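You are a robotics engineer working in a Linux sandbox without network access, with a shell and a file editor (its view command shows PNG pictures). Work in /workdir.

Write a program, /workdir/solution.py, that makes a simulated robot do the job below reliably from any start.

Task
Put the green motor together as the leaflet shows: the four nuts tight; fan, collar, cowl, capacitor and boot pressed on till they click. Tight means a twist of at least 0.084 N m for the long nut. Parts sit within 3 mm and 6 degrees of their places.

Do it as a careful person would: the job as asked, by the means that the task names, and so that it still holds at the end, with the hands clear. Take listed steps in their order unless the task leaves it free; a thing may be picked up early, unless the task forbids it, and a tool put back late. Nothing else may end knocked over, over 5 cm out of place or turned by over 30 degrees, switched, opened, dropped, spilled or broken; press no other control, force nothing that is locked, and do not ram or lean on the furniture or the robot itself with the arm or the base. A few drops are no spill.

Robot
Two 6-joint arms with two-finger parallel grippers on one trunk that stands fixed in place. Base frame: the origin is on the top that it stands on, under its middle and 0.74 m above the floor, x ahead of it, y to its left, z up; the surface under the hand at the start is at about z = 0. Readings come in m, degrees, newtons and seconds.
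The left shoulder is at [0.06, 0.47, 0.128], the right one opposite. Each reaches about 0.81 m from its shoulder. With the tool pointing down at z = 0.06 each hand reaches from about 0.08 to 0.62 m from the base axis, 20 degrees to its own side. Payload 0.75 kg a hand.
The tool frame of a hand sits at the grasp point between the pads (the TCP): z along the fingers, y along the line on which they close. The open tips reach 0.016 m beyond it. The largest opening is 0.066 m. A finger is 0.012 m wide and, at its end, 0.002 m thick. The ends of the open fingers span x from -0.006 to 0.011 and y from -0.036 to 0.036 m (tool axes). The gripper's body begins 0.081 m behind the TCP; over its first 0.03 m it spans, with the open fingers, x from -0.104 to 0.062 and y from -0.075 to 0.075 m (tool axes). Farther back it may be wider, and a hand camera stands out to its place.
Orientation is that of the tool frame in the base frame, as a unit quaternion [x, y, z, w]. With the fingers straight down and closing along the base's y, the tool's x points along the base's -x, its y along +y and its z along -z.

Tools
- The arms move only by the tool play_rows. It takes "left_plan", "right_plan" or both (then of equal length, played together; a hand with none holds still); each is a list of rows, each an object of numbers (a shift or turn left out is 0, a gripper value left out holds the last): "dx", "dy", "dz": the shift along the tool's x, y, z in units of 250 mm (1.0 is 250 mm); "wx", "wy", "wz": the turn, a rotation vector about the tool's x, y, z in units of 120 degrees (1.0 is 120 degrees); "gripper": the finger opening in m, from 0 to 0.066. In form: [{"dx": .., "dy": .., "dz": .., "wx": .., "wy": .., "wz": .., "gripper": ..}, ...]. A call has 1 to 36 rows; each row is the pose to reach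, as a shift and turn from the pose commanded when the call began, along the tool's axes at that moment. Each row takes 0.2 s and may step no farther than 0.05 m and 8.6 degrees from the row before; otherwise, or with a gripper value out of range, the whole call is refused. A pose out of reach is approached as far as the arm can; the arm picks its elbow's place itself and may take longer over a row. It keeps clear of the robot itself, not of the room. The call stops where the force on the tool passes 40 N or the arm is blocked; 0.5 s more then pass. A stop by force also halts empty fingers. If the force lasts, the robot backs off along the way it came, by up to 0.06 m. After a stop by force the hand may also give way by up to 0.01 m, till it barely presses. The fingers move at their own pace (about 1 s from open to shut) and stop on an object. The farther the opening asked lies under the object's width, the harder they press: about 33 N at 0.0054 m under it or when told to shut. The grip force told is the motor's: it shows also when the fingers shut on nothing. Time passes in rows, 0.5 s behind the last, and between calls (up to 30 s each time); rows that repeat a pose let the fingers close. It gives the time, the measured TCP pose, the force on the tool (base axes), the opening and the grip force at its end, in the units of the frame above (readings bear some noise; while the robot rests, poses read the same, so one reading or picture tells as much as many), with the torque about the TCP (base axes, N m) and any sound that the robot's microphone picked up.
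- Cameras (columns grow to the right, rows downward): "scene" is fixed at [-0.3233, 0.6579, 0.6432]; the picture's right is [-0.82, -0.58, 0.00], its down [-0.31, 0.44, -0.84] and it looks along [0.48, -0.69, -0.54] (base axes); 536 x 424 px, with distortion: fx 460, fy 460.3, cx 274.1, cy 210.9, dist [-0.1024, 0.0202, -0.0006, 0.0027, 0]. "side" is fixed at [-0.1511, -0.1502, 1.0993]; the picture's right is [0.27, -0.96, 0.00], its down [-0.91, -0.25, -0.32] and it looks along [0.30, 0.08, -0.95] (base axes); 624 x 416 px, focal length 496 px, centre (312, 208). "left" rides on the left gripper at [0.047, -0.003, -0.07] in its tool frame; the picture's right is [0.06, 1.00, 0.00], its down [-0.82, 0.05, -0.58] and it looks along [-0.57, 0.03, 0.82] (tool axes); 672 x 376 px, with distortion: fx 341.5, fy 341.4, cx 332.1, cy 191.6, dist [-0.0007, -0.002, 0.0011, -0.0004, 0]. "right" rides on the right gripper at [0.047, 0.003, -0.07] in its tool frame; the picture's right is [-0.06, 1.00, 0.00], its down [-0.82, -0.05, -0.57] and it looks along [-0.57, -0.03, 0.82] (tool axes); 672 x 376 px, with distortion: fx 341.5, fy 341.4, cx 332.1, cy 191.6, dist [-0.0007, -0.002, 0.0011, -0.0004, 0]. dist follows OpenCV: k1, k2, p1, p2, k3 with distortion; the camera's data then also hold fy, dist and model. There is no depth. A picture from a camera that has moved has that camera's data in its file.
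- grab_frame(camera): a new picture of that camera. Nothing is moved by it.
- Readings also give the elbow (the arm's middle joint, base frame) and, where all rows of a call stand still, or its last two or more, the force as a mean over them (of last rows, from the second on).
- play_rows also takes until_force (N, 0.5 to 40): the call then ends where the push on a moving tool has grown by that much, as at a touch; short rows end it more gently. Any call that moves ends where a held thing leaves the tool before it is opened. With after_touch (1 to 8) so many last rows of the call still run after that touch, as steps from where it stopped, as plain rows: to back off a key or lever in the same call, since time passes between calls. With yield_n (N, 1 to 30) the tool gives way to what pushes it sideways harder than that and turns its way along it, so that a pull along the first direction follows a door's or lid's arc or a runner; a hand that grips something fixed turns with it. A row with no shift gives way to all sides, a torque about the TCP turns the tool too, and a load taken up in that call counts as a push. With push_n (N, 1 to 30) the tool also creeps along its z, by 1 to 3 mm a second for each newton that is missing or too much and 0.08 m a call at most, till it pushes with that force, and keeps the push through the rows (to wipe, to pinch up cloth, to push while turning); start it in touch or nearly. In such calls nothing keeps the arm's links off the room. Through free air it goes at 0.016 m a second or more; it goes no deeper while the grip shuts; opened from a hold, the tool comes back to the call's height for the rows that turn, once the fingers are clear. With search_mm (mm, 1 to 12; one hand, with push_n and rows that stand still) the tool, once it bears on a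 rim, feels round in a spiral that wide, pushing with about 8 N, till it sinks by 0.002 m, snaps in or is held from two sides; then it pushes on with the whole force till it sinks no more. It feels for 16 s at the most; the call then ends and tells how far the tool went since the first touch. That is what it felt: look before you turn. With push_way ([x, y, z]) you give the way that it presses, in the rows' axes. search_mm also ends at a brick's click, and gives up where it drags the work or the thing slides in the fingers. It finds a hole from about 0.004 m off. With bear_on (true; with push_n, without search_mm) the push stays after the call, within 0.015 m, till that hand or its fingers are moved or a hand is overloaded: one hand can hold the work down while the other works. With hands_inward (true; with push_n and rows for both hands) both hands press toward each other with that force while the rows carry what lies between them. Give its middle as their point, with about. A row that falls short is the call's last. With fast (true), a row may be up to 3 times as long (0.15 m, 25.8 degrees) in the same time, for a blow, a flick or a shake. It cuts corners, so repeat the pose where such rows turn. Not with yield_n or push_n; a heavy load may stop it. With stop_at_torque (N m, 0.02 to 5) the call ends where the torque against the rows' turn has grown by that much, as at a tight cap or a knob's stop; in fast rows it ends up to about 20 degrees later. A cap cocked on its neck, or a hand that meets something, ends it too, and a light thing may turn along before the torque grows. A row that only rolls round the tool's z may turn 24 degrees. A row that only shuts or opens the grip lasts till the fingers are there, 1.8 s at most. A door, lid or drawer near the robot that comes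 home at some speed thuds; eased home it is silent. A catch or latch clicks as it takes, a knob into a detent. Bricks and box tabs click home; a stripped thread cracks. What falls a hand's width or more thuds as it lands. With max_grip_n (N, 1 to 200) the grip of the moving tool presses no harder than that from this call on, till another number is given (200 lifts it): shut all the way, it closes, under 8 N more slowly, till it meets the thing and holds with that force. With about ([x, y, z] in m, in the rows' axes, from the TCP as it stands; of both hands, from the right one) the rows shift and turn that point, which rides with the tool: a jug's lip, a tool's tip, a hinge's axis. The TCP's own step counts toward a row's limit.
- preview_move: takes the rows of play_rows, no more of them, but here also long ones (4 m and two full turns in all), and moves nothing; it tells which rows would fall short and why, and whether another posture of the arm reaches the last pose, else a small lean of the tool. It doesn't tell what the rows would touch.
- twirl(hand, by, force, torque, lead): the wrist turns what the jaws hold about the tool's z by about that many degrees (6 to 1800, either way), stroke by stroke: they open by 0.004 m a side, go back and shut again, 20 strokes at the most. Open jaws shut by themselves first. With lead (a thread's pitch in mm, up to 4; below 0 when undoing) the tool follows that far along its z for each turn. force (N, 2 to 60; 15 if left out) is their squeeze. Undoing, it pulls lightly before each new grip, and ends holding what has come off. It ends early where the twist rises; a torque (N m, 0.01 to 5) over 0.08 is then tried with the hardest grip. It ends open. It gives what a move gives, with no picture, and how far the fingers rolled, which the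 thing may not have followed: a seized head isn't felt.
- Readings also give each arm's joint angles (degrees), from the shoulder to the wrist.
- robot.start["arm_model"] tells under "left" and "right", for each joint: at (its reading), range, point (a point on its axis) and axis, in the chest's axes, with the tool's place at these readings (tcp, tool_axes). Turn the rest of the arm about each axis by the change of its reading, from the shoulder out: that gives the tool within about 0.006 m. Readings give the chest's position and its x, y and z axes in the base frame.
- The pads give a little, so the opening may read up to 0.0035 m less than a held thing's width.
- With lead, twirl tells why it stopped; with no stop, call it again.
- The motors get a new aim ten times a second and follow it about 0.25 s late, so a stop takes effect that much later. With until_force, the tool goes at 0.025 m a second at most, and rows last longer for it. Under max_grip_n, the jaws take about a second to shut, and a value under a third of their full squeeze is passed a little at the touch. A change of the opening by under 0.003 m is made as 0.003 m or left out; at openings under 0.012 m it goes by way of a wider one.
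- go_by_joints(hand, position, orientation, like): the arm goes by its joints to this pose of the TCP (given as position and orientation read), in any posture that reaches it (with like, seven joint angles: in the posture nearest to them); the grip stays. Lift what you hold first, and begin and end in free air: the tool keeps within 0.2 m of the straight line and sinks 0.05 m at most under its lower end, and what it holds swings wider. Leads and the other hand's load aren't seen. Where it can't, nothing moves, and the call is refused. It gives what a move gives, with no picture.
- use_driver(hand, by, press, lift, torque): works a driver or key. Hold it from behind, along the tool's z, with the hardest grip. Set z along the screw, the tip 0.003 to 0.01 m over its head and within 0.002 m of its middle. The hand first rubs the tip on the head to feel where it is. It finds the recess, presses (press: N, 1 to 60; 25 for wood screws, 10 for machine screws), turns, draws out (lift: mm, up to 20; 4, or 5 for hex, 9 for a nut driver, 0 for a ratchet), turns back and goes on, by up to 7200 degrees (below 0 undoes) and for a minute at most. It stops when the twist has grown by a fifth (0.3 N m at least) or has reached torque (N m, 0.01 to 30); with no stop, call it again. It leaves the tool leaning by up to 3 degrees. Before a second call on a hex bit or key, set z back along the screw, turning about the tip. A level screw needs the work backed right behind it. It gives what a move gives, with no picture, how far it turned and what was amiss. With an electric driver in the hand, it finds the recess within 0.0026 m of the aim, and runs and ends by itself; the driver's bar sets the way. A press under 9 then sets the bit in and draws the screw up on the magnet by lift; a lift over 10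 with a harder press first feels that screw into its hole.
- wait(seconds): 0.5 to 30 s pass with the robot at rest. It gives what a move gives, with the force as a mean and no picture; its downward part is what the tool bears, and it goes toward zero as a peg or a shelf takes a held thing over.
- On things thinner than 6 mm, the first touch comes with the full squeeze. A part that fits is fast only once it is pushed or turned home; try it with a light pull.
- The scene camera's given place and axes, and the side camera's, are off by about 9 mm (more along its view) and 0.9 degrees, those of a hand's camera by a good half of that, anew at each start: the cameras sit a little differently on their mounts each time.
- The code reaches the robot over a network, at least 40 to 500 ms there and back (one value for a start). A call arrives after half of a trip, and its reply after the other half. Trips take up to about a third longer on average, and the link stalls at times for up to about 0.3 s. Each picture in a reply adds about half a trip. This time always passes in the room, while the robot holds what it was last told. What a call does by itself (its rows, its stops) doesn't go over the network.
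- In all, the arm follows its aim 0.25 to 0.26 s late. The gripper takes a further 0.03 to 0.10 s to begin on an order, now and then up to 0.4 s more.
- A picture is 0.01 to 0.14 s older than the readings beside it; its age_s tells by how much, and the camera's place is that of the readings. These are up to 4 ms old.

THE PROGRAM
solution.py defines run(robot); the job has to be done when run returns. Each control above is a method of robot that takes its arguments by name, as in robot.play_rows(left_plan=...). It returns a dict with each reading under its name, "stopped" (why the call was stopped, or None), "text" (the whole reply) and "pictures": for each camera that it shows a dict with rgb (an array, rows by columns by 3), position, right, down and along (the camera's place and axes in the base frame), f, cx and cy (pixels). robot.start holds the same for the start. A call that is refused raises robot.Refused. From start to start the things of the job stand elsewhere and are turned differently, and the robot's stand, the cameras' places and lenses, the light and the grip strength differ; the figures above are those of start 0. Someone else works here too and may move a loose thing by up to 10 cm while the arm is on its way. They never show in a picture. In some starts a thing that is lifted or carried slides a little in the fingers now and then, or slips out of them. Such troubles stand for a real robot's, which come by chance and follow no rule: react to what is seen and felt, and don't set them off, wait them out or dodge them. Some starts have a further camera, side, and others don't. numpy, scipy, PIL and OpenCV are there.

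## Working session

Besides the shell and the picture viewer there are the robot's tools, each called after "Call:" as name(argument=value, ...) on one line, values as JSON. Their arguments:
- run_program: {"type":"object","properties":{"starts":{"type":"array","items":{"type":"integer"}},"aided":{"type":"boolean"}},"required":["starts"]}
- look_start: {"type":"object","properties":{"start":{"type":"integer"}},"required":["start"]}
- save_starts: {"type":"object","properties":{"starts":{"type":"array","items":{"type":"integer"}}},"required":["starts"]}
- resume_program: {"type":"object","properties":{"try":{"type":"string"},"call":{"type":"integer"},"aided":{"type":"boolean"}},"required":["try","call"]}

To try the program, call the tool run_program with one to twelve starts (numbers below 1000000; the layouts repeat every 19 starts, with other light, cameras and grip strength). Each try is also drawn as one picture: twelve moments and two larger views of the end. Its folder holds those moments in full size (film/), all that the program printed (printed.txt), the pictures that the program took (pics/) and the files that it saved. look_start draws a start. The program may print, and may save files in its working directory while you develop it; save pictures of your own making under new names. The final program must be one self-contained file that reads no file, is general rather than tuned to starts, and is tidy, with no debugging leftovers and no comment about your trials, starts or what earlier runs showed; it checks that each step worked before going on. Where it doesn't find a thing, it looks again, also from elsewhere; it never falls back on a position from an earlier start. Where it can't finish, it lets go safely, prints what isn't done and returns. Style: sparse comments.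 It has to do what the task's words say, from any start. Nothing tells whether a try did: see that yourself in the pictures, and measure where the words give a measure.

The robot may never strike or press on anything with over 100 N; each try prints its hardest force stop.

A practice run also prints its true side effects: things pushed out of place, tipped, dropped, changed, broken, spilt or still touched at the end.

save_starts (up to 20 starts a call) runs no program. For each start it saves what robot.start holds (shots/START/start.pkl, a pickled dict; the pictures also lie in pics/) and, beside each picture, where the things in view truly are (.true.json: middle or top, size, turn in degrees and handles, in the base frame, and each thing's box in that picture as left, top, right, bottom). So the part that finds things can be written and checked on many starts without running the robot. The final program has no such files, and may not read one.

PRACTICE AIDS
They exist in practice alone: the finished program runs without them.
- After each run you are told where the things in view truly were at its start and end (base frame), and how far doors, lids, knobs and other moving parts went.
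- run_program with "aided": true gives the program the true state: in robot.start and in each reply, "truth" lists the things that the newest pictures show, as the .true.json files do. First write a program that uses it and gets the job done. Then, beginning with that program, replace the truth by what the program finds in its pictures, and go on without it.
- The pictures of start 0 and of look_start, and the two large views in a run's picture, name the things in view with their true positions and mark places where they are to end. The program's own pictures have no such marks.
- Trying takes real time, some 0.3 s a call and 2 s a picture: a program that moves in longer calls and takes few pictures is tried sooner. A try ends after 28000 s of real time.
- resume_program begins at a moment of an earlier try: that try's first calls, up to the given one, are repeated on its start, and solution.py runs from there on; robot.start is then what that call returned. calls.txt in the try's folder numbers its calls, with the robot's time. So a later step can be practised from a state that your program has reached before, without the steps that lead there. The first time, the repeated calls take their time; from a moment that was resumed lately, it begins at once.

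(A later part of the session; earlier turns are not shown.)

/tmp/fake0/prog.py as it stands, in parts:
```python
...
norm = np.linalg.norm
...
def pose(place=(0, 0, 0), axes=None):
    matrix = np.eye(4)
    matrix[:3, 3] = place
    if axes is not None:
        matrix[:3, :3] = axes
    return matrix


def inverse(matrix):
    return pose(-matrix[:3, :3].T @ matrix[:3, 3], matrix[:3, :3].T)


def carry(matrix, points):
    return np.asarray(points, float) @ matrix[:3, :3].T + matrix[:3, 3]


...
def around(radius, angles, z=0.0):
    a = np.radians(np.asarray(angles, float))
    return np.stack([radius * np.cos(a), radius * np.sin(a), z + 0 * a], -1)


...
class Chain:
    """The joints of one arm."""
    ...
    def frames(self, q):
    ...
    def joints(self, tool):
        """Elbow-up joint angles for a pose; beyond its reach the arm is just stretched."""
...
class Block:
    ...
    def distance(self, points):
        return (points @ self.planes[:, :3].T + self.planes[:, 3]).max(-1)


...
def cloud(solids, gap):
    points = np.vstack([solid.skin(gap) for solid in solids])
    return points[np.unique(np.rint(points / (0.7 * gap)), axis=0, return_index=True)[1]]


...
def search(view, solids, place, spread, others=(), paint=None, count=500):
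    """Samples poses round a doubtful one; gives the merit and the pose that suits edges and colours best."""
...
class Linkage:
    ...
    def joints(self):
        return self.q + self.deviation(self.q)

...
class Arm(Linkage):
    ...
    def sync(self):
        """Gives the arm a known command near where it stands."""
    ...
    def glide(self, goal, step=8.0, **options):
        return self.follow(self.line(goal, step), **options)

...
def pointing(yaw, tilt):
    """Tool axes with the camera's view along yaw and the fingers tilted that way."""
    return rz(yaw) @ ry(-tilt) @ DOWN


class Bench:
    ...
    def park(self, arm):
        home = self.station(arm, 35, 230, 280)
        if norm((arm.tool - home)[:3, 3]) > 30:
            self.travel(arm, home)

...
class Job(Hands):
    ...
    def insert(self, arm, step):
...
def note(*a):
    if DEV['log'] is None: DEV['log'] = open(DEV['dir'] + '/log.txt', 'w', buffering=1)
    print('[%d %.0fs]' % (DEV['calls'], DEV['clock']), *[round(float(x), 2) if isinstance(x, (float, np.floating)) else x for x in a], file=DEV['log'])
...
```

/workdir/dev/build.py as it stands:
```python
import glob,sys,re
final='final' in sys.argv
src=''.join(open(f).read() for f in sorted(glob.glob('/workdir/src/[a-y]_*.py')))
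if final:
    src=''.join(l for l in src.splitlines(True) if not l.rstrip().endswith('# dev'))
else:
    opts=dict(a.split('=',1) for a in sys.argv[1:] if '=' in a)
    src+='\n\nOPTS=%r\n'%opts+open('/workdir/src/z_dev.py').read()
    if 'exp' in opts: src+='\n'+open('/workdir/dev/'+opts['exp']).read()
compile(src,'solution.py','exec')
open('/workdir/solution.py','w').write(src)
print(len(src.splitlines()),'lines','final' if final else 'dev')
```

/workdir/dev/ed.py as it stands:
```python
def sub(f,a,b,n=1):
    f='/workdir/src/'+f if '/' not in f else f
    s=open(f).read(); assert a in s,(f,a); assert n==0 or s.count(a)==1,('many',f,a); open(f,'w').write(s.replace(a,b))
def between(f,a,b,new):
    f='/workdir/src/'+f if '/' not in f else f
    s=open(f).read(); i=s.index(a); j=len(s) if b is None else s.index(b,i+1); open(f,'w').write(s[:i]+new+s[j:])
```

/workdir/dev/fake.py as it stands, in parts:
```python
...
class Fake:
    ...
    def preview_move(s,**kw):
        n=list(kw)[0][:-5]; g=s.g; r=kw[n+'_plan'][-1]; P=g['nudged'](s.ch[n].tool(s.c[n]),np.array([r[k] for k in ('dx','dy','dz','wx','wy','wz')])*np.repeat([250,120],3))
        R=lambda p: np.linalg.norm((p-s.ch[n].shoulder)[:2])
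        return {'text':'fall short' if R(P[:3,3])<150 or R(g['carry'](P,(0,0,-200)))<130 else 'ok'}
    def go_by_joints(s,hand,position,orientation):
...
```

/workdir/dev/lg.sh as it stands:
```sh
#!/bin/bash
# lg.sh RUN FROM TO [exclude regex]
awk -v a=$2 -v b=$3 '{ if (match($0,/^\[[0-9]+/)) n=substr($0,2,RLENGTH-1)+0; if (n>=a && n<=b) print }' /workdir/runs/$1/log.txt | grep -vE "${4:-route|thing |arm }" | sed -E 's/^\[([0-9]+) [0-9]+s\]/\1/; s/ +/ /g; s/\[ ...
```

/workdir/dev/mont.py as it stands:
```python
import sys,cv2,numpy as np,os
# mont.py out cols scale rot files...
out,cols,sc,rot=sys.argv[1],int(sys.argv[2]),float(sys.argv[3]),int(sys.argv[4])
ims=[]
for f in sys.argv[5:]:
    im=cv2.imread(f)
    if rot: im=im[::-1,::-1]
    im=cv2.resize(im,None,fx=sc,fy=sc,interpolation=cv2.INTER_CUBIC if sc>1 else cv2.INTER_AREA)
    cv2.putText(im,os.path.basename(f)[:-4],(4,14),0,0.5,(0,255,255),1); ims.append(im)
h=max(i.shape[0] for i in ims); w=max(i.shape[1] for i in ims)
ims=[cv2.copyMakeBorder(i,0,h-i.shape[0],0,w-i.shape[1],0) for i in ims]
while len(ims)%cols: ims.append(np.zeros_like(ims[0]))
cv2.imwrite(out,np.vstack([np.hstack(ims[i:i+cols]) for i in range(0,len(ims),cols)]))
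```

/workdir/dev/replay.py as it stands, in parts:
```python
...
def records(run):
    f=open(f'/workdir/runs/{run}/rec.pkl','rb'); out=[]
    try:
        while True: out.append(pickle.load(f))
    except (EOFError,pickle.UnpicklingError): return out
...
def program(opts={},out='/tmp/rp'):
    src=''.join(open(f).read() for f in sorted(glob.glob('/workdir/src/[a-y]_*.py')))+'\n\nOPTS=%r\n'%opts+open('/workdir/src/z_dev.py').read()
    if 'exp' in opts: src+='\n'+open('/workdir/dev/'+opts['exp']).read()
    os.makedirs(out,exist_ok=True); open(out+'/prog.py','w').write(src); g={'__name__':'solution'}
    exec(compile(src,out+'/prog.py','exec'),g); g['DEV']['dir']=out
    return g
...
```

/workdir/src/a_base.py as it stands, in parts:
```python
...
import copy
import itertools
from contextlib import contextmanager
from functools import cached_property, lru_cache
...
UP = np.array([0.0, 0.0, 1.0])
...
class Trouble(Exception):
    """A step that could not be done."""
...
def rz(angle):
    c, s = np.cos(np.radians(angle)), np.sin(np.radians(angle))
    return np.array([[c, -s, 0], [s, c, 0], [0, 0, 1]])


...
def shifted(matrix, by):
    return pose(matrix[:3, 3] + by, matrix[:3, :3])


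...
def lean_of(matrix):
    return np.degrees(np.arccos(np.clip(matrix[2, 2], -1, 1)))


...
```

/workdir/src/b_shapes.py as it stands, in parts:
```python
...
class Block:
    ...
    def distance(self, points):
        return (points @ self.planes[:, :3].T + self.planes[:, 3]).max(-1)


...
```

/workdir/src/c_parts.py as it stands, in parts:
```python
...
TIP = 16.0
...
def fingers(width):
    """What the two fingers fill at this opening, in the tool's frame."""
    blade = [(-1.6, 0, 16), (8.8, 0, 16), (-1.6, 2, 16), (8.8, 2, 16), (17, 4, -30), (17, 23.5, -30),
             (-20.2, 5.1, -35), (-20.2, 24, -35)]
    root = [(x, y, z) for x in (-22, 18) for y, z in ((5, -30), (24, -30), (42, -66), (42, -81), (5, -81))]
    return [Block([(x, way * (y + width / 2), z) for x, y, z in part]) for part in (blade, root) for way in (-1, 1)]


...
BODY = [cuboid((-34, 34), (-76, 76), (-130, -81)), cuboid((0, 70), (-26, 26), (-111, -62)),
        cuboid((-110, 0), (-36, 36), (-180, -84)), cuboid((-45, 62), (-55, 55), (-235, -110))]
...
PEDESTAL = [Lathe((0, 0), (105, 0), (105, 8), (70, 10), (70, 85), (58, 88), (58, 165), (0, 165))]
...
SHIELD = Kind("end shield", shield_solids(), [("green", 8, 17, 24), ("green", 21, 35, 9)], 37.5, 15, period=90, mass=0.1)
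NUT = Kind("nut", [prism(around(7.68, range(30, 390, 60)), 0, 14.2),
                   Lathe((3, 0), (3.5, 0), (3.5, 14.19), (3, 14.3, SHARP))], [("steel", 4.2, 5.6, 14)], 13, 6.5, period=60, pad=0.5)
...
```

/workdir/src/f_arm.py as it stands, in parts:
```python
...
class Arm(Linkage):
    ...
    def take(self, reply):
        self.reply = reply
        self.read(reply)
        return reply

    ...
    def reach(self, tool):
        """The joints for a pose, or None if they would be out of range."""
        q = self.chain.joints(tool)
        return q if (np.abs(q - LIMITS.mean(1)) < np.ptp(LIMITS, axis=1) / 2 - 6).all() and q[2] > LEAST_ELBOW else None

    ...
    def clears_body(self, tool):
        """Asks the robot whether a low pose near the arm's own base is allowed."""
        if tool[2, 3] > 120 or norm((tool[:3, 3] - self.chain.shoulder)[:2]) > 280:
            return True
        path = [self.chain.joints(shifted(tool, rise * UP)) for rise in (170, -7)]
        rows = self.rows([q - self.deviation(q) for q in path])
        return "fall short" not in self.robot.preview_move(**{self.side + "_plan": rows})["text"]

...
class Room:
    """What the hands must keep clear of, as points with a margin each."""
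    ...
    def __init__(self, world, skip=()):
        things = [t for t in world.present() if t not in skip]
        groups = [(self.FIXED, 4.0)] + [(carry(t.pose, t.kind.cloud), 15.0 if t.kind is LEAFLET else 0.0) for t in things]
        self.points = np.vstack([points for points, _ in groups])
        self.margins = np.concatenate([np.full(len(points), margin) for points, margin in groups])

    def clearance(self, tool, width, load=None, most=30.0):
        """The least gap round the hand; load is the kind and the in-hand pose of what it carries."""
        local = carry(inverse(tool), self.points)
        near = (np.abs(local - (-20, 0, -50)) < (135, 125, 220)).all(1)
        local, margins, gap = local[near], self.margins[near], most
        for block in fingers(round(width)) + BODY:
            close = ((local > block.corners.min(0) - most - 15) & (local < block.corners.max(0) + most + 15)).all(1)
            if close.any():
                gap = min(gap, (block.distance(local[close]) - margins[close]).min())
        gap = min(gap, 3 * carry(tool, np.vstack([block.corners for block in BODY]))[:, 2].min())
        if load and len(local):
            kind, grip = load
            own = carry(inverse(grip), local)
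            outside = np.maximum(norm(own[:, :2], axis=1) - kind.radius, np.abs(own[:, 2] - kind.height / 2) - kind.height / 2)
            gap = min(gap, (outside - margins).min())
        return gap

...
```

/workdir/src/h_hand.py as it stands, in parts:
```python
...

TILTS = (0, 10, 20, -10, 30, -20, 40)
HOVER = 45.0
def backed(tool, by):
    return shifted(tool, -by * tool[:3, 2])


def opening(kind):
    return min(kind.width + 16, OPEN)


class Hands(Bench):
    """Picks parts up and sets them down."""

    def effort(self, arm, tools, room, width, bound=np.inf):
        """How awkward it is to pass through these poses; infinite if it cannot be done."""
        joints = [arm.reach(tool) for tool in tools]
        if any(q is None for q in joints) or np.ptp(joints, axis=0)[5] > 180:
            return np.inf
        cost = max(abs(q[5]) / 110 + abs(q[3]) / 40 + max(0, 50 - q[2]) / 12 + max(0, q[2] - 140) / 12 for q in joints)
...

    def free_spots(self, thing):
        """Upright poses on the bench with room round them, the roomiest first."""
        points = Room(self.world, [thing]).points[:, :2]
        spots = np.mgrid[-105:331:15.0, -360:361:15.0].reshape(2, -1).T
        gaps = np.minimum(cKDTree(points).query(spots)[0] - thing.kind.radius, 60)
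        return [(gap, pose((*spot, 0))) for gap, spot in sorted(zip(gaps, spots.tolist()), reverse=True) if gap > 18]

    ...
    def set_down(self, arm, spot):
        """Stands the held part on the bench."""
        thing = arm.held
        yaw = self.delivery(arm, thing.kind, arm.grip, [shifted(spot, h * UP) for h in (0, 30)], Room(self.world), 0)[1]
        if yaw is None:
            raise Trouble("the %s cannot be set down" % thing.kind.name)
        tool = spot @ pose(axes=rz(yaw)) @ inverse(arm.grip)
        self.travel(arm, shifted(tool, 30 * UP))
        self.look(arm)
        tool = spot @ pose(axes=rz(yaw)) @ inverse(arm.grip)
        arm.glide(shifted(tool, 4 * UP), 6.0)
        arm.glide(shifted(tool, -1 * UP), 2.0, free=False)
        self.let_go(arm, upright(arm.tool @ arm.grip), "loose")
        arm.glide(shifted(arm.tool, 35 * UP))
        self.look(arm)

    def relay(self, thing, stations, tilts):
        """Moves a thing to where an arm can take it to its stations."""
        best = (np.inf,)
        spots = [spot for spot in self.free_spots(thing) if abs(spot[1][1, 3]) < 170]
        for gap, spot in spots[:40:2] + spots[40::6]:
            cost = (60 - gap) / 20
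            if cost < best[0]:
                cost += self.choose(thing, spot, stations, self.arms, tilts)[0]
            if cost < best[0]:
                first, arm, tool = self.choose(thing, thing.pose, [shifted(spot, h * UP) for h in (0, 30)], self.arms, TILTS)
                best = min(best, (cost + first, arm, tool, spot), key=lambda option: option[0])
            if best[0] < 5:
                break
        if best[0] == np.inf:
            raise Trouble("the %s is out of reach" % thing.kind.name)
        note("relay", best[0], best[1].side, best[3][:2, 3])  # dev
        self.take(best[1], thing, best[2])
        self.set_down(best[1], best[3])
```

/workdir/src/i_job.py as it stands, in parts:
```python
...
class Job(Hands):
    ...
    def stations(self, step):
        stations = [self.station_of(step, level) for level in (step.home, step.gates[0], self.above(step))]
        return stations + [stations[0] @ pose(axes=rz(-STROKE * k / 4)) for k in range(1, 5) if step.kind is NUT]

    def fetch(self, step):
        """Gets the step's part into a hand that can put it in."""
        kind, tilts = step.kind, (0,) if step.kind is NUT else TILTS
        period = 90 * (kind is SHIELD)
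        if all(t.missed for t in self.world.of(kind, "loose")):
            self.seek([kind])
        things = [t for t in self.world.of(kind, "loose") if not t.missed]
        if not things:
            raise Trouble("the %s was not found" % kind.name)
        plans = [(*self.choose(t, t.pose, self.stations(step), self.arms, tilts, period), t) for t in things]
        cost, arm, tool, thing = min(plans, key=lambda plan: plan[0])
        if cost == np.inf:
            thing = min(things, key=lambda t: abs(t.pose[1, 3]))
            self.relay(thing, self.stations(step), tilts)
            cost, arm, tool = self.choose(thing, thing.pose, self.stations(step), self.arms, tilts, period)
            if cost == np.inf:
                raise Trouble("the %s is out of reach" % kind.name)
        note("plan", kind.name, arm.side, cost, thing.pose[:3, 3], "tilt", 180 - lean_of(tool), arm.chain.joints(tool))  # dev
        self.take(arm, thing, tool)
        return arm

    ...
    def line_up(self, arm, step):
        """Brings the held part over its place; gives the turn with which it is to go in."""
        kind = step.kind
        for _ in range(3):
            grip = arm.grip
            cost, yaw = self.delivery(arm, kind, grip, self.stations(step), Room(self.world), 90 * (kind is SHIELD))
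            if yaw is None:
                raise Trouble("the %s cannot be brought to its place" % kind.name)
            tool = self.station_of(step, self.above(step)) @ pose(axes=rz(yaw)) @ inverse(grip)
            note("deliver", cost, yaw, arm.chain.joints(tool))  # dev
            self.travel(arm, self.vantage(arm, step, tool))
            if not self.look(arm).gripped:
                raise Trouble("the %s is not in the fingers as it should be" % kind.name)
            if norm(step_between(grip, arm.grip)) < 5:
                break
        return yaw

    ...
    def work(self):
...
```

```bash
cd /workdir; grep -h preview runs/012_start0/log.txt > /tmp/pv.txt; python - <<'E'
import sys,re; sys.path.insert(0,'/workdir/dev')
from replay import *
g=program(); globals().update({k:v for k,v in g.items() if k[0]!='_'})
np.set_printoptions(precision=0,suppress=True,linewidth=200)
P=cloud(PEDESTAL,5)+(60,470,0); ch=Chain((60,470,128),True)
for l in open('/tmp/pv.txt'):
    m=re.search(r'preview (\d+) (-?\d+) (.*)',l); level,tilt=int(m[1]),int(m[2])
    for roll,r,_ in eval(m[3]):
        if r==[]: continue
        T=pose(np.array([60,470,0])+around(r+2.5,-75,level),pointing(-75+roll,tilt)); loc=carry(inverse(T),P); q=ch.joints(T); w=ch.frames(q)[1][3]-ch.shoulder
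        print(level,tilt,roll,r,'clr',np.array([min(b.distance(loc).min() for b in fingers(12))]+[b.distance(loc).min() for b in BODY]),'q',q,'wrist r,z',np.array([norm(w[:2]),w[2]]))
E
python - <<'E'
import json,glob,numpy as np
rows=[]
for st in range(19):
    seen={}
    for f in glob.glob(f'/workdir/shots/{st}/pics/*.true.json'):
        for t in json.load(open(f))['things']:
            if 'leaflet' in t['name'] or 'coil' in t['name']: continue
            c=np.array(t['centre'][:2])*1000; seen[(t['name'],round(c[0]),round(c[1]))]=min(np.hypot(c[0]-60,abs(c[1])-470),999)
    rows+= [(round(d),st,k[0][-10:],k[1],k[2]) for k,d in seen.items()]
print(sorted(rows)[:30])
E
```

```text
22 0 -150 140 clr [ 23.  19.  53. -15.  20.] q [  75.  -26.  159.   -0.   48. -150.] wrist r,z [142.  94.]
22 0 -90 135 clr [20.  4. 42. 32. 25.] q [ 75. -28. 159.  -0.  48. -90.] wrist r,z [137.  94.]
22 0 -45 140 clr [18. 11. 10. 37.  2.] q [ 75. -26. 159.  -0.  48. -45.] wrist r,z [142.  94.]
22 0 0 130 clr [18. 29. -2. 63. 13.] q [ 75. -29. 160.  -0.  49.  -0.] wrist r,z [133.  94.]
22 0 45 140 clr [17. 11.  9. 38.  2.] q [ 75. -26. 159.  -0.  48.  45.] wrist r,z [142.  94.]
22 0 90 135 clr [20.  4. 42. 32. 25.] q [ 75. -28. 159.  -0.  48.  90.] wrist r,z [137.  94.]
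22 0 150 140 clr [ 23.  19.  53. -14.  20.] q [ 75. -26. 159.  -0.  48. 150.] wrist r,z [142.  94.]
22 -20 -150 225 clr [53. 49. 82. 19. 40.] q [  86.  -17.  155.  -27.   30. -116.] wrist r,z [172.  82.]
22 -20 -90 175 clr [56. 32. 59. 71. 53.] q [ 96. -13. 151. -24.  52. -52.] wrist r,z [190.  82.]
22 -20 -45 130 clr [ 9. 25. 18. 42. 17.] q [ 90. -14. 152. -11.  60. -23.] wrist r,z [187.  82.]
22 -20 0 110 clr [ 1. 36.  9. 57. 27.] q [ 75. -15. 153.  -0.  62.  -0.] wrist r,z [181.  82.]
22 -20 45 130 clr [10. 25. 17. 42. 17.] q [ 60. -14. 152.  11.  60.  23.] wrist r,z [187.  82.]
22 -20 90 140 clr [25.  9. 47. 37. 30.] q [ 49. -20. 157.  22.  54.  49.] wrist r,z [158.  82.]
22 -20 150 225 clr [53. 49. 82. 19. 40.] q [ 64. -17. 155.  27.  30. 116.] wrist r,z [172.  82.]
22 20 -150 125 clr [10. 36. 48. -6. 38.] q [  65.  -13.  151.    8.   61. -165.] wrist r,z [190.  82.]
22 20 -90 165 clr [47. 22. 55. 62. 45.] q [  53.  -15.  153.   24.   52. -129.] wrist r,z [181.  82.]
22 20 -45 180 clr [35. 12. 33. 44. 15.] q [ 55. -23. 160.  30.  39. -87.] wrist r,z [143.  82.]
22 20 0 185 clr [64. 42. 19. 73. 11.] q [ 75. -30. 164.  -0.  26.   0.] wrist r,z [119.  82.]
22 20 45 160 clr [21. -1. 19. 31.  2.] q [ 98. -28. 163. -29.  41.  89.] wrist r,z [124.  82.]
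22 20 90 175 clr [56. 32. 59. 72. 53.] q [ 96. -13. 151. -24.  52. 128.] wrist r,z [190.  82.]
22 20 150 125 clr [10. 36. 48. -6. 38.] q [ 85. -13. 151.  -8.  61. 165.] wrist r,z [190.  82.]
70 0 -150 120 clr [ 18.  14.  45. -11.  15.] q [  75.  -41.  155.   -0.   65. -150.] wrist r,z [123. 142.]
70 0 -90 120 clr [ 17. -11.  39.  29.  15.] q [ 75. -41. 155.  -0.  65. -90.] wrist r,z [123. 142.]
70 0 -45 125 clr [20.  0.  8. 36. 15.] q [ 75. -39. 155.  -0.  65. -45.] wrist r,z [128. 142.]
70 0 0 115 clr [ 30.  26. -10.  60.  15.] q [ 75. -42. 156.  -0.  66.   0.] wrist r,z [118. 142.]
70 0 45 120 clr [16. -3.  5. 33. 15.] q [ 75. -41. 155.  -0.  65.  45.] wrist r,z [123. 142.]
70 0 90 120 clr [ 17. -11.  39.  29.  15.] q [ 75. -41. 155.  -0.  65.  90.] wrist r,z [123. 142.]
70 0 150 120 clr [ 18.  14.  45. -11.  15.] q [ 75. -41. 155.  -0.  65. 150.] wrist r,z [123. 142.]
70 -20 -150 130 clr [  8. -13.  24. -28.  -5.] q [ 100.  -53.  162.  -19.   60. -117.] wrist r,z [ 81. 130.]
70 -20 -90 125 clr [22. -6. 38. 34. 16.] q [103. -33. 154. -19.  70. -54.] wrist r,z [145. 130.]
70 -20 -45 120 clr [24. 20. 11. 45. 31.] q [ 91. -25. 149. -10.  74. -25.] wrist r,z [177. 130.]
70 -20 0 115 clr [30. 44. 12. 69. 41.] q [ 75. -23. 147.  -0.  75.   0.] wrist r,z [186. 130.]
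70 -20 45 115 clr [20. 17.  8. 43. 29.] q [ 59. -26. 149.  10.  74.  25.] wrist r,z [173. 130.]
70 -20 90 125 clr [22. -6. 38. 34. 16.] q [ 47. -33. 154.  19.  70.  54.] wrist r,z [145. 130.]
70 -20 150 145 clr [ 18.  -1.  35. -20.  -5.] q [ 54. -48. 161.  19.  56. 120.] wrist r,z [ 95. 130.]
70 20 -150 115 clr [27. 31. 51. 11. 36.] q [  64.  -24.  148.    7.   75. -164.] wrist r,z [180. 130.]
70 20 -90 125 clr [22. -6. 38. 34. 16.] q [  47.  -33.  154.   19.   70. -126.] wrist r,z [145. 130.]
70 20 -45 130 clr [  7. -19.  10.  17. -10.] q [ 45. -47. 160.  22.  63. -84.] wrist r,z [ 97. 130.]
70 20 0 125 clr [ 20.  -1. -24.  33. -10.] q [ 75. -61. 164.  -0.  57.   0.] wrist r,z [ 59. 130.]
70 20 45 135 clr [ 10. -16.  13.  21.  -9.] q [103. -45. 160. -22.  62.  83.] wrist r,z [101. 130.]
70 20 90 125 clr [22. -6. 38. 34. 16.] q [103. -33. 154. -19.  70. 126.] wrist r,z [145. 130.]
70 20 150 115 clr [27. 31. 51. 10. 36.] q [ 86. -24. 148.  -7.  75. 164.] wrist r,z [180. 130.]
[(133, 8, 'long nut', 90, 340), (134, 0, 'fan collar', 11, -345), (134, 12, 'fan collar', 22, -342), (145, 15, 'fan collar', 109, -334), (149, 0, 'long nut', 91, 324), (150, 18, 'citor boot', 69, -320), (153, 8, 'citor boot', 107, -324), (154, 7, 'fan collar', 32, -319), (156, 11, 'long nut', 119, 326), (157, 10, 'fan collar', 7, -322), (157, 14, 'fan collar', 124, -327), (158, 12, 'long nut', 79, 313), (161, 16, 'long nut', 49, 309), (166, 2, 'long nut', 172, 347), (168, 3, 'citor boot', 156, -332), (168, 4, 'long nut', 35, 304), (178, 4, 'fan collar', 53, -292), (179, 8, 'long nut', 62, 291), (179, 10, 'citor boot', 172, -331), (182, 1, 'k fan cowl', 207, -363), (182, 3, 'long nut', 18, 293), (183, 0, 'long nut', 44, 288), (183, 15, 'citor boot', 227, -394), (186, 15, 'long nut', 118, 293), (187, 6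, 'citor boot', 139, -300), (188, 13, 'k fan cowl', 223, -376), (190, 8, 'fan collar', 19, -284), (194, 2, 'citor boot', 199, -335), (194, 3, 'fan collar', 22, -280), (195, 2, 'fan collar', 113, -282)]
```

```bash
cd /workdir; python - <<'E'
import sys; sys.path.insert(0,'dev')
from ed import *
f='h_hand.py'
between(f,"class Hands(Bench)","    def free_spots(",'''def grasp_at(kind, yaw, tilt):
    """The tool's pose in the frame of a thing that it grasps."""
    axes = pointing(yaw, tilt)
    tips = kind.tips + 5.2 * abs(np.sin(np.radians(tilt))) * (kind.height < 20)
    return pose(tips * UP - axes @ (kind.pad, 0, TIP), axes)


def effort(arm, tools):
    """How awkward it is to pass through these poses; infinite if it cannot be done."""
    joints = []
    for tool in tools:
        joints.append(arm.reach(tool))
        if joints[-1] is None or abs(joints[-1][5] - joints[0][5]) > 180:
            return np.inf
    return max(abs(q[5]) / 110 + abs(q[3]) / 40 + max(0, 50 - q[2]) / 12 + max(0, q[2] - 140) / 12 for q in joints)


def easiest(arm, options, room, width, bound=np.inf):
    """The effort and the key of the best among runs of poses, allowing for the room round them."""
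    queue = sorted((effort(arm, tools), False, key) for key, tools in options.items())
    while queue and queue[0][0] < bound:
        cost, checked, key = heapq.heappop(queue)
        if not checked:
            gap = 14.0
            for tool in options[key]:
                gap = room.clearance(tool, width, most=gap) if gap > 2 else gap
            if gap > 2:
                heapq.heappush(queue, (cost + (14 - gap) / 3, True, key))
        elif arm.clears_body(options[key][0]):
            return cost, key
    return np.inf, None


class Hands(Bench):
    """Picks parts up and sets them down."""

    def grasp(self, arm, kind, place, tilt, room, bound=np.inf):
        """The effort and the tool's pose of the best grasp with this tilt."""
        yaws = range(30, 390, 60) if kind is NUT else range(0, 360, 10)
        tools = {yaw: place @ grasp_at(kind, yaw, tilt) for yaw in yaws}
        options = {yaw: (tool, backed(tool, HOVER), shifted(tool, 35 * UP)) for yaw, tool in tools.items()}
        cost, yaw = easiest(arm, options, room, opening(kind), bound)
        return cost, tools.get(yaw)

    def delivery(self, arm, kind, grip, stations, room, bound=np.inf):
        """The effort and the part's turn with which it best passes through these poses."""
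        yaws = range(0, 360, 90 if kind is SHIELD else 10)
        options = {yaw: [place @ pose(axes=rz(yaw)) @ inverse(grip) for place in stations] for yaw in yaws}
        return easiest(arm, options, room, kind.width + 9, bound)

    def choose(self, thing, stations, tilts):
        """The effort, arm and grasp that best take a thing to its stations."""
        room, best = Room(self.world, [thing]), (np.inf, None, None)
        for tilt, arm in itertools.product(tilts, self.arms):
            cost = abs(tilt - thing.kind.tilt) / 12
            taking, tool = self.grasp(arm, thing.kind, thing.pose, tilt, room, best[0] - cost)
            if tool is not None:
                cost += taking
                cost += self.delivery(arm, thing.kind, inverse(tool) @ thing.pose, stations, room, best[0] - cost)[0]
                if cost < best[0]:
                    best = cost, arm, tool
        return best

''')
sub(f,"Room(self.world), 0)[1]","Room(self.world))[1]")
between(f,"    def relay(",None,'''    def relay(self, thing, stations, tilts):
        """Moves a thing to where an arm can take it to its stations."""
        kind, room, best = thing.kind, Room(self.world, [thing]), (np.inf,)
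        first = [(*self.grasp(arm, kind, thing.pose, tilt, room), arm) for arm in self.arms for tilt in TILTS]
        second = [(self.delivery(arm, kind, inverse(grasp_at(kind, 30, tilt)), stations, room)[0], tilt, arm)
                  for arm in self.arms for tilt in tilts[:3]]
        first, second = ([way for way in sorted(ways, key=lambda way: way[0])[:3] if way[0] < np.inf] for ways in (first, second))
        spots = [spot for spot in self.free_spots(thing) if abs(spot[1][1, 3]) < 200]
        for gap, spot in spots[:40:3] + spots[40::7]:
            onward = min((cost + self.grasp(arm, kind, spot, tilt, room, best[0])[0] for cost, tilt, arm in second), default=np.inf)
            for cost, tool, arm in first:
                cost += onward + (60 - gap) / 20
                cost += self.delivery(arm, kind, inverse(tool) @ thing.pose, [spot, shifted(spot, 30 * UP)], room, best[0] - cost)[0]
                if cost < best[0]:
                    best = cost, arm, tool, spot
        if best[0] == np.inf:
            raise Trouble("the %s is out of reach" % kind.name)
        note("relay", best[0], best[1].side, 180 - lean_of(best[2]), best[3][:2, 3])  # dev
        self.take(best[1], thing, best[2])
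        self.set_down(best[1], best[3])
''')
sub(f,"TILTS = (0, 10, 20, -10, 30, -20, 40)","TILTS = (0, 10, 20, -10, 30, -20, 40, -28)")
sub('a_base.py',"import itertools\n","import heapq\nimport itertools\n")
f='i_job.py'
sub(f,"        period = 90 * (kind is SHIELD)\n","")
sub(f,"self.choose(t, t.pose, self.stations(step), self.arms, tilts, period)","self.choose(t, self.stations(step), tilts)")
sub(f,"self.choose(thing, thing.pose, self.stations(step), self.arms, tilts, period)","self.choose(thing, self.stations(step), tilts)")
sub(f,"Room(self.world), 90 * (kind is SHIELD))","Room(self.world))")
f='f_arm.py'
between(f,"    def clearance(self","        gap = min(gap, 3 *",'''    def clearance(self, tool, width, load=None, most=30.0):
        """The least gap round the hand; load is the kind and the in-hand pose of what it carries."""
        local = (self.points - np.float32(tool[:3, 3])) @ np.float32(tool[:3, :3])
        x, y, z = local.T
        near = (np.abs(x + 20) < 135) & (np.abs(y) < 125) & (np.abs(z + 50) < 220)
        local, margins, gap = local[near], self.margins[near], most
        x, y, z = local.T
        for block in fingers(round(width)) + BODY:
            low, high = block.corners.min(0) - gap - 15, block.corners.max(0) + gap + 15
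            close = (x > low[0]) & (x < high[0]) & (y > low[1]) & (y < high[1]) & (z > low[2]) & (z < high[2])
            if close.any():
                gap = min(gap, (block.distance(local[close]) - margins[close]).min())
''')
sub(f,"self.points = np.vstack([points for points, _ in groups])","self.points = np.vstack([points for points, _ in groups]).astype(np.float32)")
sub('b_shapes.py',"return (points @ self.planes[:, :3].T + self.planes[:, 3]).max(-1)","return (self.planes[:, :3] @ points.T + self.planes[:, 3:]).max(0)")
sub('dev/fake.py',"return {'text':'fall short' if R(P[:3,3])<150 or R(g['carry'](P,(0,0,-200)))<130 else 'ok'}","return {'text':'fall short' if R(P[:3,3])<120 or R(g['carry'](P,(0,0,-200)))<165 else 'ok'}")
E
export OMP_NUM_THREADS=1 OPENBLAS_NUM_THREADS=1; (timeout 280 python dev/fake.py 2 2>&1 | tail -4 | cut -c1-250) & timeout 280 python dev/fake.py 0 2>&1 | tail -4 | cut -c1-250; wait
```

```text
    raise Trouble("the %s is out of reach" % kind.name)
solution.Trouble: the slinger is out of reach

2 calls 32 sim 35 cpu 12 roto:L10/0.9
0 calls 367 sim 515 cpu 36 roto:L10/0.4 slin:L10/4.2 bear:L20/6.1 end:L0/2.8 nut:L0/4.9 nut:L0/6.0 RELAY nut:L0/4.6 RELAY nut:R0/4.7 dust:R30/7.6 spac:R10/4.0 fan:R20/2.8 coll:R20/7.4 cowl:R0/0.5 capa:R10/1.0 boot:R0/3.6
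```

```bash
cd /workdir; python - <<'E'
import sys; sys.path.insert(0,'dev')
from ed import *
f='i_job.py'
between(f,"                for attempt in range(3):\n                    try:\n                        arm = self.fetch","        for arm in self.arms:\n            self.park(arm)\n\n\ndef run",'''                for attempt in range(3):
                    try:
                        arm = next((arm for arm in self.arms if arm.held), None) or self.fetch(step)
                        break
                    except Trouble as trouble:
                        note("TROUBLE", trouble)  # dev
                        if attempt == 2:
                            raise
                self.insert(arm, step)
''')
E
cat > dev/x4.py <<'E'
def experiment(b):
    arm=b.left; arm.bias={-1:np.zeros(6),1:np.zeros(6)}; b.right.bias={-1:np.zeros(6),1:np.zeros(6)}
    arm.seen[:3,3]+=0.027*carry(arm.seen,NUT.middle)
    arm.glide(shifted(arm.tool,14*UP)); arm.sync()
    for s in b.steps:
        if s.kind is NUT: s.home=114.8
    b.work()
E
python dev/build.py exp=x4.py state=010_start0/state_gatenut_172.pkl; export OMP_NUM_THREADS=1 OPENBLAS_NUM_THREADS=1; mkdir -p /tmp/srccopy; nohup python dev/fake.py 1 3 4 5 6 7 8 9 10 11 12 13 14 15 16 17 18 > /tmp/fakeall.txt 2>&1 &
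```

```text
2009 lines dev
```

Call:
resume_program(try="010_start0", call=172, aided=true)

```text
start 0: the program ran to its end; ended at 520 s after 147 calls; force stops 0; side effects: none; picture: runs/014_start0/film.png
truly, at the start (base frame, m): cleaned rotor middle [0.18, 0.155, 0.091], turned -90.0 degrees; white grease slinger middle [0.033, 0.115, 0.004], turned -114.0 degrees; sealed motor bearing middle [0.105, 0.096, 0.004], turned -101.0 degrees; green end shield middle [0.226, 0.321, 0.012], turned -85.0 degrees; black dust seal middle [-0.016, -0.101, 0.004], turned -105.0 degrees; brass spacer middle [-0.076, -0.132, 0.004], turned -65.0 degrees; long nut middle [0.143, 0.234, 0.007], turned -99.0 degrees; long nut middle [0.044, 0.288, 0.007], turned -93.0 degrees; long nut middle [-0.03, 0.096, 0.007], turned -67.0 degrees; long nut middle [0.091, 0.324, 0.007], turned -66.0 degrees; yellow cooling fan middle [0.087, -0.143, 0.011], turned -81.0 degrees; red fan collar middle [0.011, -0.345, 0.005], turned -126.0 degrees; black fan cowl middle [0.232, -0.315, 0.034], turned -112.0 degrees; white motor capacitor middle [0.208, -0.155, 0.028], turned -60.0 degrees; blue capacitor boot middle [0.083, -0.271, 0.008], turned -61.0 degrees; winding wire coil middle [0.5, -0.4, 0.009], turned -70.0 degrees
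truly, at the end (base frame, m): cleaned rotor middle [0.14, -0.02, 0.097], turned -88.0 degrees; green end shield middle [0.14, -0.02, 0.118], turned -90.0 degrees; black dust seal middle [-0.016, -0.101, 0.004], turned -105.0 degrees; brass spacer middle [-0.076, -0.132, 0.004], turned -65.0 degrees; long nut middle [0.18, 0.02, 0.122], turned -85.0 degrees; long nut middle [0.1, -0.06, 0.122], turned 92.0 degrees; long nut middle [-0.03, 0.096, 0.007], turned -67.0 degrees; long nut middle [0.091, 0.323, 0.007], turned -65.0 degrees; yellow cooling fan middle [0.087, -0.143, 0.011], turned -81.0 degrees; red fan collar middle [0.011, -0.345, 0.005], turned -126.0 degrees; black fan cowl middle [0.232, -0.315, 0.034], turned -112.0 degrees; white motor capacitor middle [0.208, -0.155, 0.028], turned -60.0 degrees; blue capacitor boot middle [0.083, -0.271, 0.008], turned -61.0 degrees; motor leaflet middle [0.401, 0.007, 0.133], turned -82.0 degrees; winding wire coil middle [0.5, -0.4, 0.009], turned -70.0 degrees

    globals().get('experiment', Job.work)(bench)
    ~~~~~~~~~~~~~~~~~~~~~~~~~~~~~~~~~~~~~^^^^^^^
  File "solution.py", line 2009, in experiment
    b.work()
    ~~~~~~^^
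  File "solution.py", line 1911, in work
    self.insert(arm, step)
    ~~~~~~~~~~~^^^^^^^^^^^
  File "solution.py", line 1793, in insert
    kind, yaw = step.kind, self.line_up(arm, step)
                           ~~~~~~~~~~~~^^^^^^^^^^^
  File "solution.py", line 1787, in line_up
    raise Trouble("the %s is not in the fingers as it should be" % kind.name)
<run_path>.Trouble: the nut is not in the fingers as it should be
```

```bash
cd /workdir; dev/lg.sh 014_start0 0 1000 'view [0-9]|settle [0-9]|stroke [0-9]+ True|route' 170 | sed -e 's/truth long nut//' -e 's/reply play_rows//' | cut -c1-170; cat /tmp/fakeall.txt | cut -c1-230
```

```text
174 ===== nut cpu 1 real 6
174 deliver 4.73 40 [75.21 23.02 70.42 -0.13 87.15 24.69]
176 feel nut 0.5 0.9 0.4 [0. 0.36 0.47 0.35 -0. 0.15]
179 feel nut 0.5 0.87 0.4 [0. 0.07 0.18 -0.09 0.04 0.19]
181 feel nut 0.5 0.89 0.39 [0.04 0.02 0.05 -0.07 -0.12 0.12]
181  [179, 19, 136] z [0.129, 0.143] yaw -81.0 tilt 1 
181 ===== gate nut cpu 2 real 34
182 gate 125.5 foot 121.8 off [0.44 0.39 -0.] [-0.4 4.2 3.1]
183 feel nut 0.5 0.88 0.38 [-0.03 -0.13 -0.1 -0.8 0.31 0.22]
183  [180, 20, 128] z [0.121, 0.135] yaw -81.0 tilt 0 
183 ===== screw cpu 3 real 43
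218  {'stopped': 'stopped in row 5 (left hand): the torque grew by the amount asked; the commanded pose is now the measured one'}
218 stopped left stopped in row 5 (left hand): the torque grew by the amount asked; the commanded pose is now the measured one []
218 stroke 17 False 116.12 12.2 -0.06 [0.8 0.5 0.7]
220 tighten 0.16 -94.4 12.2
221 tighten 0.11 -96.0 12.2
222 tighten 0.22 -99.9 12.2
223 tighten 0.19 -101.4 12.2
228 placed nut [39.86 39.66 114.35 -0.55 0.36 -83.11]
228  [180, 20, 122] z [0.115, 0.129] yaw -85.0 tilt 0 
228 ===== nut cpu 3 real 440
230 reply preview_move {'left hand would fall short': "row 2 (row 2: the arm would meet the robot's body; short by 0.015 m and 0.0 degrees; another posture of the arm rea
231 plan nut left 6.56 [46.47 285.91 0.07] tilt 0.0 [94.29 -16.67 151.18 -0. 45.49 -29.78]
238 closed nut 11.9 32.8 [0.11 0.5 22.21]
240 feel nut 0.5 0.85 0.95 [-0.43 -0.29 1.11 -0.22 0.62 0.38]
240 deliver 5.79 220 [85.44 38.9 43.71 0.47 96.74 154.73]
243 feel nut 0.5 0.92 0.72 [0.3 0.1 0.44 0.02 -0.29 0.48]
246 feel nut 0.5 0.93 0.8 [-0.04 0.01 0.12 -0.07 0.39 0.06]
253 feel nut 0.5 0.92 0.76 [0.02 0.02 0.03 0.06 0. 0.01]
253  [180, 20, 122] z [0.115, 0.129] yaw -85.0 tilt 0 
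253  [100, -59, 135] z [0.128, 0.142] yaw 99.0 tilt 1 
253 ===== gate nut cpu 6 real 556
254 gate 125.5 foot 122.05 off [0.07 -0.09 0.] [-1.1 3.3 2.4]
255 feel nut 0.5 0.94 0.72 [-0.01 0.01 -0.07 0.23 -0.01 0.07]
255  [180, 20, 122] z [0.115, 0.129] yaw -85.0 tilt 0 
255  [100, -60, 128] z [0.121, 0.135] yaw 99.0 tilt 0 
255 ===== screw cpu 7 real 566
292  {'stopped': 'stopped in row 2 (left hand): the torque grew by the amount asked; the commanded pose is now the measured one'}
292 stopped left stopped in row 2 (left hand): the torque grew by the amount asked; the commanded pose is now the measured one []
292 stroke 18 False 115.97 12.6 -0.16 [-0.7 -1.9 0.]
294 tighten 0.19 146.5 12.2
295 tighten 0.22 145.0 12.2
300 placed nut [-39.6 -39.6 114.8 0. 0. 101.]
300  [180, 20, 122] z [0.115, 0.129] yaw -85.0 tilt 0 
300  [100, -60, 122] z [0.115, 0.129] yaw 92.0 tilt 0 
300 ===== nut cpu 8 real 942
301 plan nut left 8.16 [93.81 321.47 0.] tilt 0.01 [77.02 -23.9 156.82 0.01 47.08 44.51]
306  {'left hand out of reach, approached as far as the arm can': "row 4 (row 4: the arm would meet the robot's body; short by 0.006 m and 0.0 degrees)"}
306 stopped left None ["row 4 (row 4: the arm would meet the robot's body; short by 0.006 m and 0.0 degrees)"]
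306 TROUBLE the hand did not get down to the nut
307 reply preview_move {'left hand would fall short': "row 2 (row 2: the arm would meet the robot's body; short by 0.013 m and 0.0 degrees; no clear posture reaches the l
308 reply preview_move {'left hand would fall short': "row 2 (row 2: the arm would meet the robot's body; short by 0.015 m and 0.0 degrees; no clear posture reaches the l
309 plan nut left 9.18 [93.96 321.51 0.01] tilt 0.01 [77.17 -23.88 156.81 -0. 47.07 -18.61]
316 closed nut 11.9 33.5 [0.55 -0.36 22.86]
317  {'stopped': 'stopped in row 6 (left hand): the held thing left the tool; the commanded pose is now the measured one'}
317 stopped left stopped in row 6 (left hand): the held thing left the tool; the commanded pose is now the measured one []
317 TROUBLE the nut could not be lifted
317 deliver 4.24 70 [84.82 19.66 75.34 -0.14 84.98 64.41]
319 feel nut 0.5 0.0 0.0 [-0.49 -2.11 0.58 -1.81 -0.24 0.33]
319 feel nut 2.5 0.07 0.0 [-0.02 0.18 -0.09 -0. -0. -0.94]
319 feel nut 4 0.13 0.0 [-0.02 5.46 -1.38 27.39 0.07 5.09]
319 Traceback (most recent call last):
 File "solution.py", line 1996, in run
 globals().get('experiment', Job.work)(bench)
 ~~~~~~~~~~~~~~~~~~~~~~~~~~~~~~~~~~~~~^^^^^^^
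 File "solution.py", line 2009, in experiment
 b.work()
 ~~~~~~^^
 File "solution.py", line 1911, in work
 self.insert(arm, step)
 ~~~~~~~~~~~^^^^^^^^^^^
 File "solution.py", line 1793, in insert
 kind, yaw = step.kind, self.line_up(arm, step)
 ~~~~~~~~~~~~^^^^^^^^^^^
 File "solution.py", line 1787, in line_up
 raise Trouble("the %s is not in the fingers as it should be" % kind.name)
<run_path>.Trouble: the nut is not in the fingers as it should be

319 END cpu 11 real 1018
1 calls 312 sim 482 cpu 22 roto:L10/0.4 slin:L20/6.4 bear:L20/7.7 end:L10/2.5 nut:L0/5.1 nut:L0/5.7 nut:L0/7.0 nut:L0/9.8 dust:R10/5.4 spac:R0/4.8 fan:R20/3.7 coll:R10/4.3 cowl:R0/0.9 capa:R10/1.2 boot:R0/3.5
/tmp/fake3/prog.py:1677: RuntimeWarning: invalid value encountered in scalar subtract
  cost += self.delivery(arm, kind, inverse(tool) @ thing.pose, [spot, shifted(spot, 30 * UP)], room, best[0] - cost)[0]
og.py", line 1997, in run
    else: _run(robot)
          ~~~~^^^^^^^
  File "/tmp/fake3/prog.py", line 1917, in run
    Job(robot).work()
    ~~~~~~~~~~~~~~~^^
  File "/tmp/fake3/prog.py", line 1911, in work
    self.insert(arm, step)
    ~~~~~~~~~~~^^^^^^^^^^^
  File "/tmp/fake3/prog.py", line 1793, in insert
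    kind, yaw = step.kind, self.line_up(arm, step)
                           ~~~~~~~~~~~~^^^^^^^^^^^
  File "/tmp/fake3/prog.py", line 1782, in line_up
    raise Trouble("the %s cannot be brought to its place" % kind.name)
solution.Trouble: the dust seal cannot be brought to its place

3 calls 193 sim 303 cpu 14 roto:L10/0.9 slin:L30/4.9 bear:L30/7.5 end:L10/2.4 nut:L0/4.8 nut:L0/5.8 nut:L0/5.7 RELAY nut:R0/5.2 dust:R10/4.9
4 calls 309 sim 462 cpu 15 roto:L10/0.4 slin:L10/3.1 bear:L30/5.9 end:L0/2.7 nut:L0/4.8 nut:L0/5.5 nut:L0/6.0 nut:L0/7.5 dust:R10/5.4 spac:R10/4.0 fan:R10/2.0 coll:R0/5.3 cowl:R0/0.5 capa:R10/0.9 boot:R0/2.9
5 calls 310 sim 484 cpu 22 roto:L10/0.4 slin:L30/5.4 bear:L0/4.2 end:L0/2.5 nut:L0/4.7 nut:L0/5.1 nut:L0/4.7 nut:L0/6.0 dust:R28/10.1 spac:R10/5.1 fan:R20/2.9 coll:R0/4.4 cowl:R0/0.6 capa:R10/1.3 boot:R0/2.9
/tmp/fake6/prog.py:1677: RuntimeWarning: invalid value encountered in scalar subtract
  cost += self.delivery(arm, kind, inverse(tool) @ thing.pose, [spot, shifted(spot, 30 * UP)], room, best[0] - cost)[0]
6 calls 323 sim 487 cpu 21 roto:L10/0.9 slin:L30/9.4 bear:L20/6.7 end:L10/3.6 nut:L0/4.7 nut:L0/5.9 nut:L0/4.8 RELAY nut:R0/4.8 dust:R10/4.6 spac:R10/4.2 fan:R0/1.9 coll:R10/4.3 cowl:R0/0.8 capa:R20/1.9 boot:R0/3.8
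/tmp/fake7/prog.py:1677: RuntimeWarning: invalid value encountered in scalar subtract
  cost += self.delivery(arm, kind, inverse(tool) @ thing.pose, [spot, shifted(spot, 30 * UP)], room, best[0] - cost)[0]
7 calls 367 sim 506 cpu 19 roto:R20/1.7 slin:L20/7.0 bear:L30/6.9 end:L20/3.1 nut:L0/5.3 RELAY nut:R0/4.8 nut:L0/5.0 RELAY nut:R0/5.2 dust:R10/5.3 spac:R0/4.9 fan:R10/1.8 coll:R10/5.9 cowl:R0/0.4 capa:R30/3.2 boot:R0/3.0
8 calls 360 sim 485 cpu 19 roto:L10/0.4 slin:L30/5.8 bear:L0/4.9 end:L0/2.8 nut:L0/4.8 nut:L0/5.3 nut:L0/5.7 RELAY nut:L0/5.5 dust:R10/4.5 spac:R10/5.2 fan:R10/1.9 coll:R0/5.1 cowl:R0/0.5 capa:R10/1.3 boot:R10/5.3
9 calls 310 sim 491 cpu 25 roto:L10/0.4 slin:L30/7.1 bear:L10/7.2 end:L0/2.8 nut:L0/5.6 nut:L0/5.3 nut:L0/5.5 nut:R0/9.2 dust:R28/10.2 spac:R20/4.7 fan:R20/2.7 coll:R0/4.3 cowl:R0/0.4 capa:R10/1.1 boot:R0/3.3
e "/tmp/fake10/prog.py", line 1917, in run
    Job(robot).work()
    ~~~~~~~~~~~~~~~^^
  File "/tmp/fake10/prog.py", line 1905, in work
    arm = next((arm for arm in self.arms if arm.held), None) or self.fetch(step)
                                                                ~~~~~~~~~~^^^^^^
  File "/tmp/fake10/prog.py", line 1752, in fetch
    self.relay(thing, self.stations(step), tilts)
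    ~~~~~~~~~~^^^^^^^^^^^^^^^^^^^^^^^^^^^^^^^^^^^
  File "/tmp/fake10/prog.py", line 1681, in relay
    raise Trouble("the %s is out of reach" % kind.name)
solution.Trouble: the bearing is out of reach

10 calls 36 sim 67 cpu 26 roto:R20/1.7 slin:R10/5.9
11 calls 354 sim 509 cpu 26 roto:L10/0.4 slin:L0/3.8 bear:L10/3.8 end:L10/2.7 nut:L0/4.8 nut:L0/5.4 nut:L0/9.8 RELAY nut:R0/5.2 dust:R20/8.4 spac:R0/4.2 fan:R30/3.8 coll:R0/4.3 cowl:R0/0.6 capa:R10/0.9 boot:R10/2.8
y", line 1997, in run
    else: _run(robot)
          ~~~~^^^^^^^
  File "/tmp/fake12/prog.py", line 1917, in run
    Job(robot).work()
    ~~~~~~~~~~~~~~~^^
  File "/tmp/fake12/prog.py", line 1911, in work
    self.insert(arm, step)
    ~~~~~~~~~~~^^^^^^^^^^^
  File "/tmp/fake12/prog.py", line 1793, in insert
    kind, yaw = step.kind, self.line_up(arm, step)
                           ~~~~~~~~~~~~^^^^^^^^^^^
  File "/tmp/fake12/prog.py", line 1782, in line_up
    raise Trouble("the %s cannot be brought to its place" % kind.name)
solution.Trouble: the dust seal cannot be brought to its place

12 calls 222 sim 299 cpu 13 roto:L10/0.4 slin:L30/5.9 bear:L30/6.1 end:L0/3.0 nut:L0/4.7 nut:L0/5.2 nut:L0/4.9 RELAY nut:L0/5.6 dust:R10/7.4
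13 calls 317 sim 463 cpu 15 roto:L10/0.4 slin:L0/4.0 bear:L10/4.2 end:L0/3.2 nut:L0/4.8 nut:L0/5.6 nut:L0/5.3 nut:L0/6.3 dust:R10/5.4 spac:R10/4.5 fan:R10/2.5 coll:R0/4.8 cowl:R0/0.8 capa:R20/1.7 boot:R0/3.2
y", line 1997, in run
    else: _run(robot)
          ~~~~^^^^^^^
  File "/tmp/fake14/prog.py", line 1917, in run
    Job(robot).work()
    ~~~~~~~~~~~~~~~^^
  File "/tmp/fake14/prog.py", line 1911, in work
    self.insert(arm, step)
    ~~~~~~~~~~~^^^^^^^^^^^
  File "/tmp/fake14/prog.py", line 1793, in insert
    kind, yaw = step.kind, self.line_up(arm, step)
                           ~~~~~~~~~~~~^^^^^^^^^^^
  File "/tmp/fake14/prog.py", line 1782, in line_up
    raise Trouble("the %s cannot be brought to its place" % kind.name)
solution.Trouble: the dust seal cannot be brought to its place

14 calls 196 sim 331 cpu 17 roto:L10/0.4 slin:L20/5.0 bear:L20/8.2 end:L0/2.5 nut:L0/4.9 nut:L0/5.4 nut:L0/5.1 RELAY nut:L0/5.5 dust:R10/6.9
/tmp/fake15/prog.py:1677: RuntimeWarning: invalid value encountered in scalar subtract
  cost += self.delivery(arm, kind, inverse(tool) @ thing.pose, [spot, shifted(spot, 30 * UP)], room, best[0] - cost)[0]
y", line 1997, in run
    else: _run(robot)
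          ~~~~^^^^^^^
  File "/tmp/fake15/prog.py", line 1917, in run
    Job(robot).work()
    ~~~~~~~~~~~~~~~^^
  File "/tmp/fake15/prog.py", line 1911, in work
    self.insert(arm, step)
    ~~~~~~~~~~~^^^^^^^^^^^
  File "/tmp/fake15/prog.py", line 1793, in insert
    kind, yaw = step.kind, self.line_up(arm, step)
                           ~~~~~~~~~~~~^^^^^^^^^^^
  File "/tmp/fake15/prog.py", line 1782, in line_up
    raise Trouble("the %s cannot be brought to its place" % kind.name)
solution.Trouble: the dust seal cannot be brought to its place

15 calls 210 sim 326 cpu 19 roto:R20/1.7 slin:L20/4.4 bear:L40/8.9 end:L20/4.2 nut:L0/4.9 RELAY nut:R0/4.8 nut:L0/4.7 RELAY nut:R0/4.9 dust:R10/4.6
16 calls 341 sim 508 cpu 23 roto:L10/0.4 slin:L0/5.4 bear:L30/7.3 end:L10/2.7 nut:L0/5.0 nut:L0/5.3 nut:L0/5.3 RELAY nut:R0/4.7 dust:R10/4.4 spac:R0/4.2 fan:R10/2.6 coll:R10/4.2 cowl:R0/0.7 capa:R20/3.1 boot:R0/3.2
17 calls 321 sim 473 cpu 14 roto:L10/0.4 slin:L20/6.0 bear:L10/3.8 end:L0/3.2 nut:L0/4.9 nut:L0/5.7 nut:L0/5.2 nut:L0/8.7 dust:R10/5.4 spac:R0/4.8 fan:R0/1.9 coll:R0/4.3 cowl:R0/0.4 capa:R10/1.5 boot:R10/3.0
18 calls 346 sim 492 cpu 16 roto:L10/0.4 slin:L20/7.4 bear:L0/4.3 end:L0/3.0 nut:L0/4.8 nut:L0/5.2 nut:L0/5.0 nut:L0/6.4 dust:R10/4.7 spac:R10/4.1 fan:R0/1.9 coll:R0/4.8 cowl:R0/0.4 capa:R10/1.3 boot:R10/5.9
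```

```bash
cd /workdir; python - <<'E'
import sys; sys.path.insert(0,'/workdir/dev')
from replay import *
np.set_printoptions(precision=1,suppress=True,linewidth=200)
r=records('014_start0')
for i,(n,k,d) in enumerate(r[1:],173):
    if 300<=i<=319:
        if n=='play_rows': print(i,n,len(k['left_plan']),np.array(d['left_position'])*1000,d['left_joint angles'],d['left_grip_width'],d['left_finger_force'],d['left_contact_force'],d.get('heard'))
        elif n=='grab_frame': print(i,[(t['centre'],t['tilt']) for t in d.get('truth',[]) if 'nut' in t['name']])
print(r[317-172][2]['text'][-500:])
E
ls runs/014_start0/o | tail -8; python dev/mont.py v/a.png 2 0.5 0 $(ls runs/014_start0/o/* | tail -4)
```

```text
255.jpg
300.jpg
303.jpg
305.jpg
311.jpg
313.jpg
315.jpg
319.jpgTraceback (most recent call last):
  File "<stdin>", line 3, in <module>
NameError: name 'np' is not defined
```

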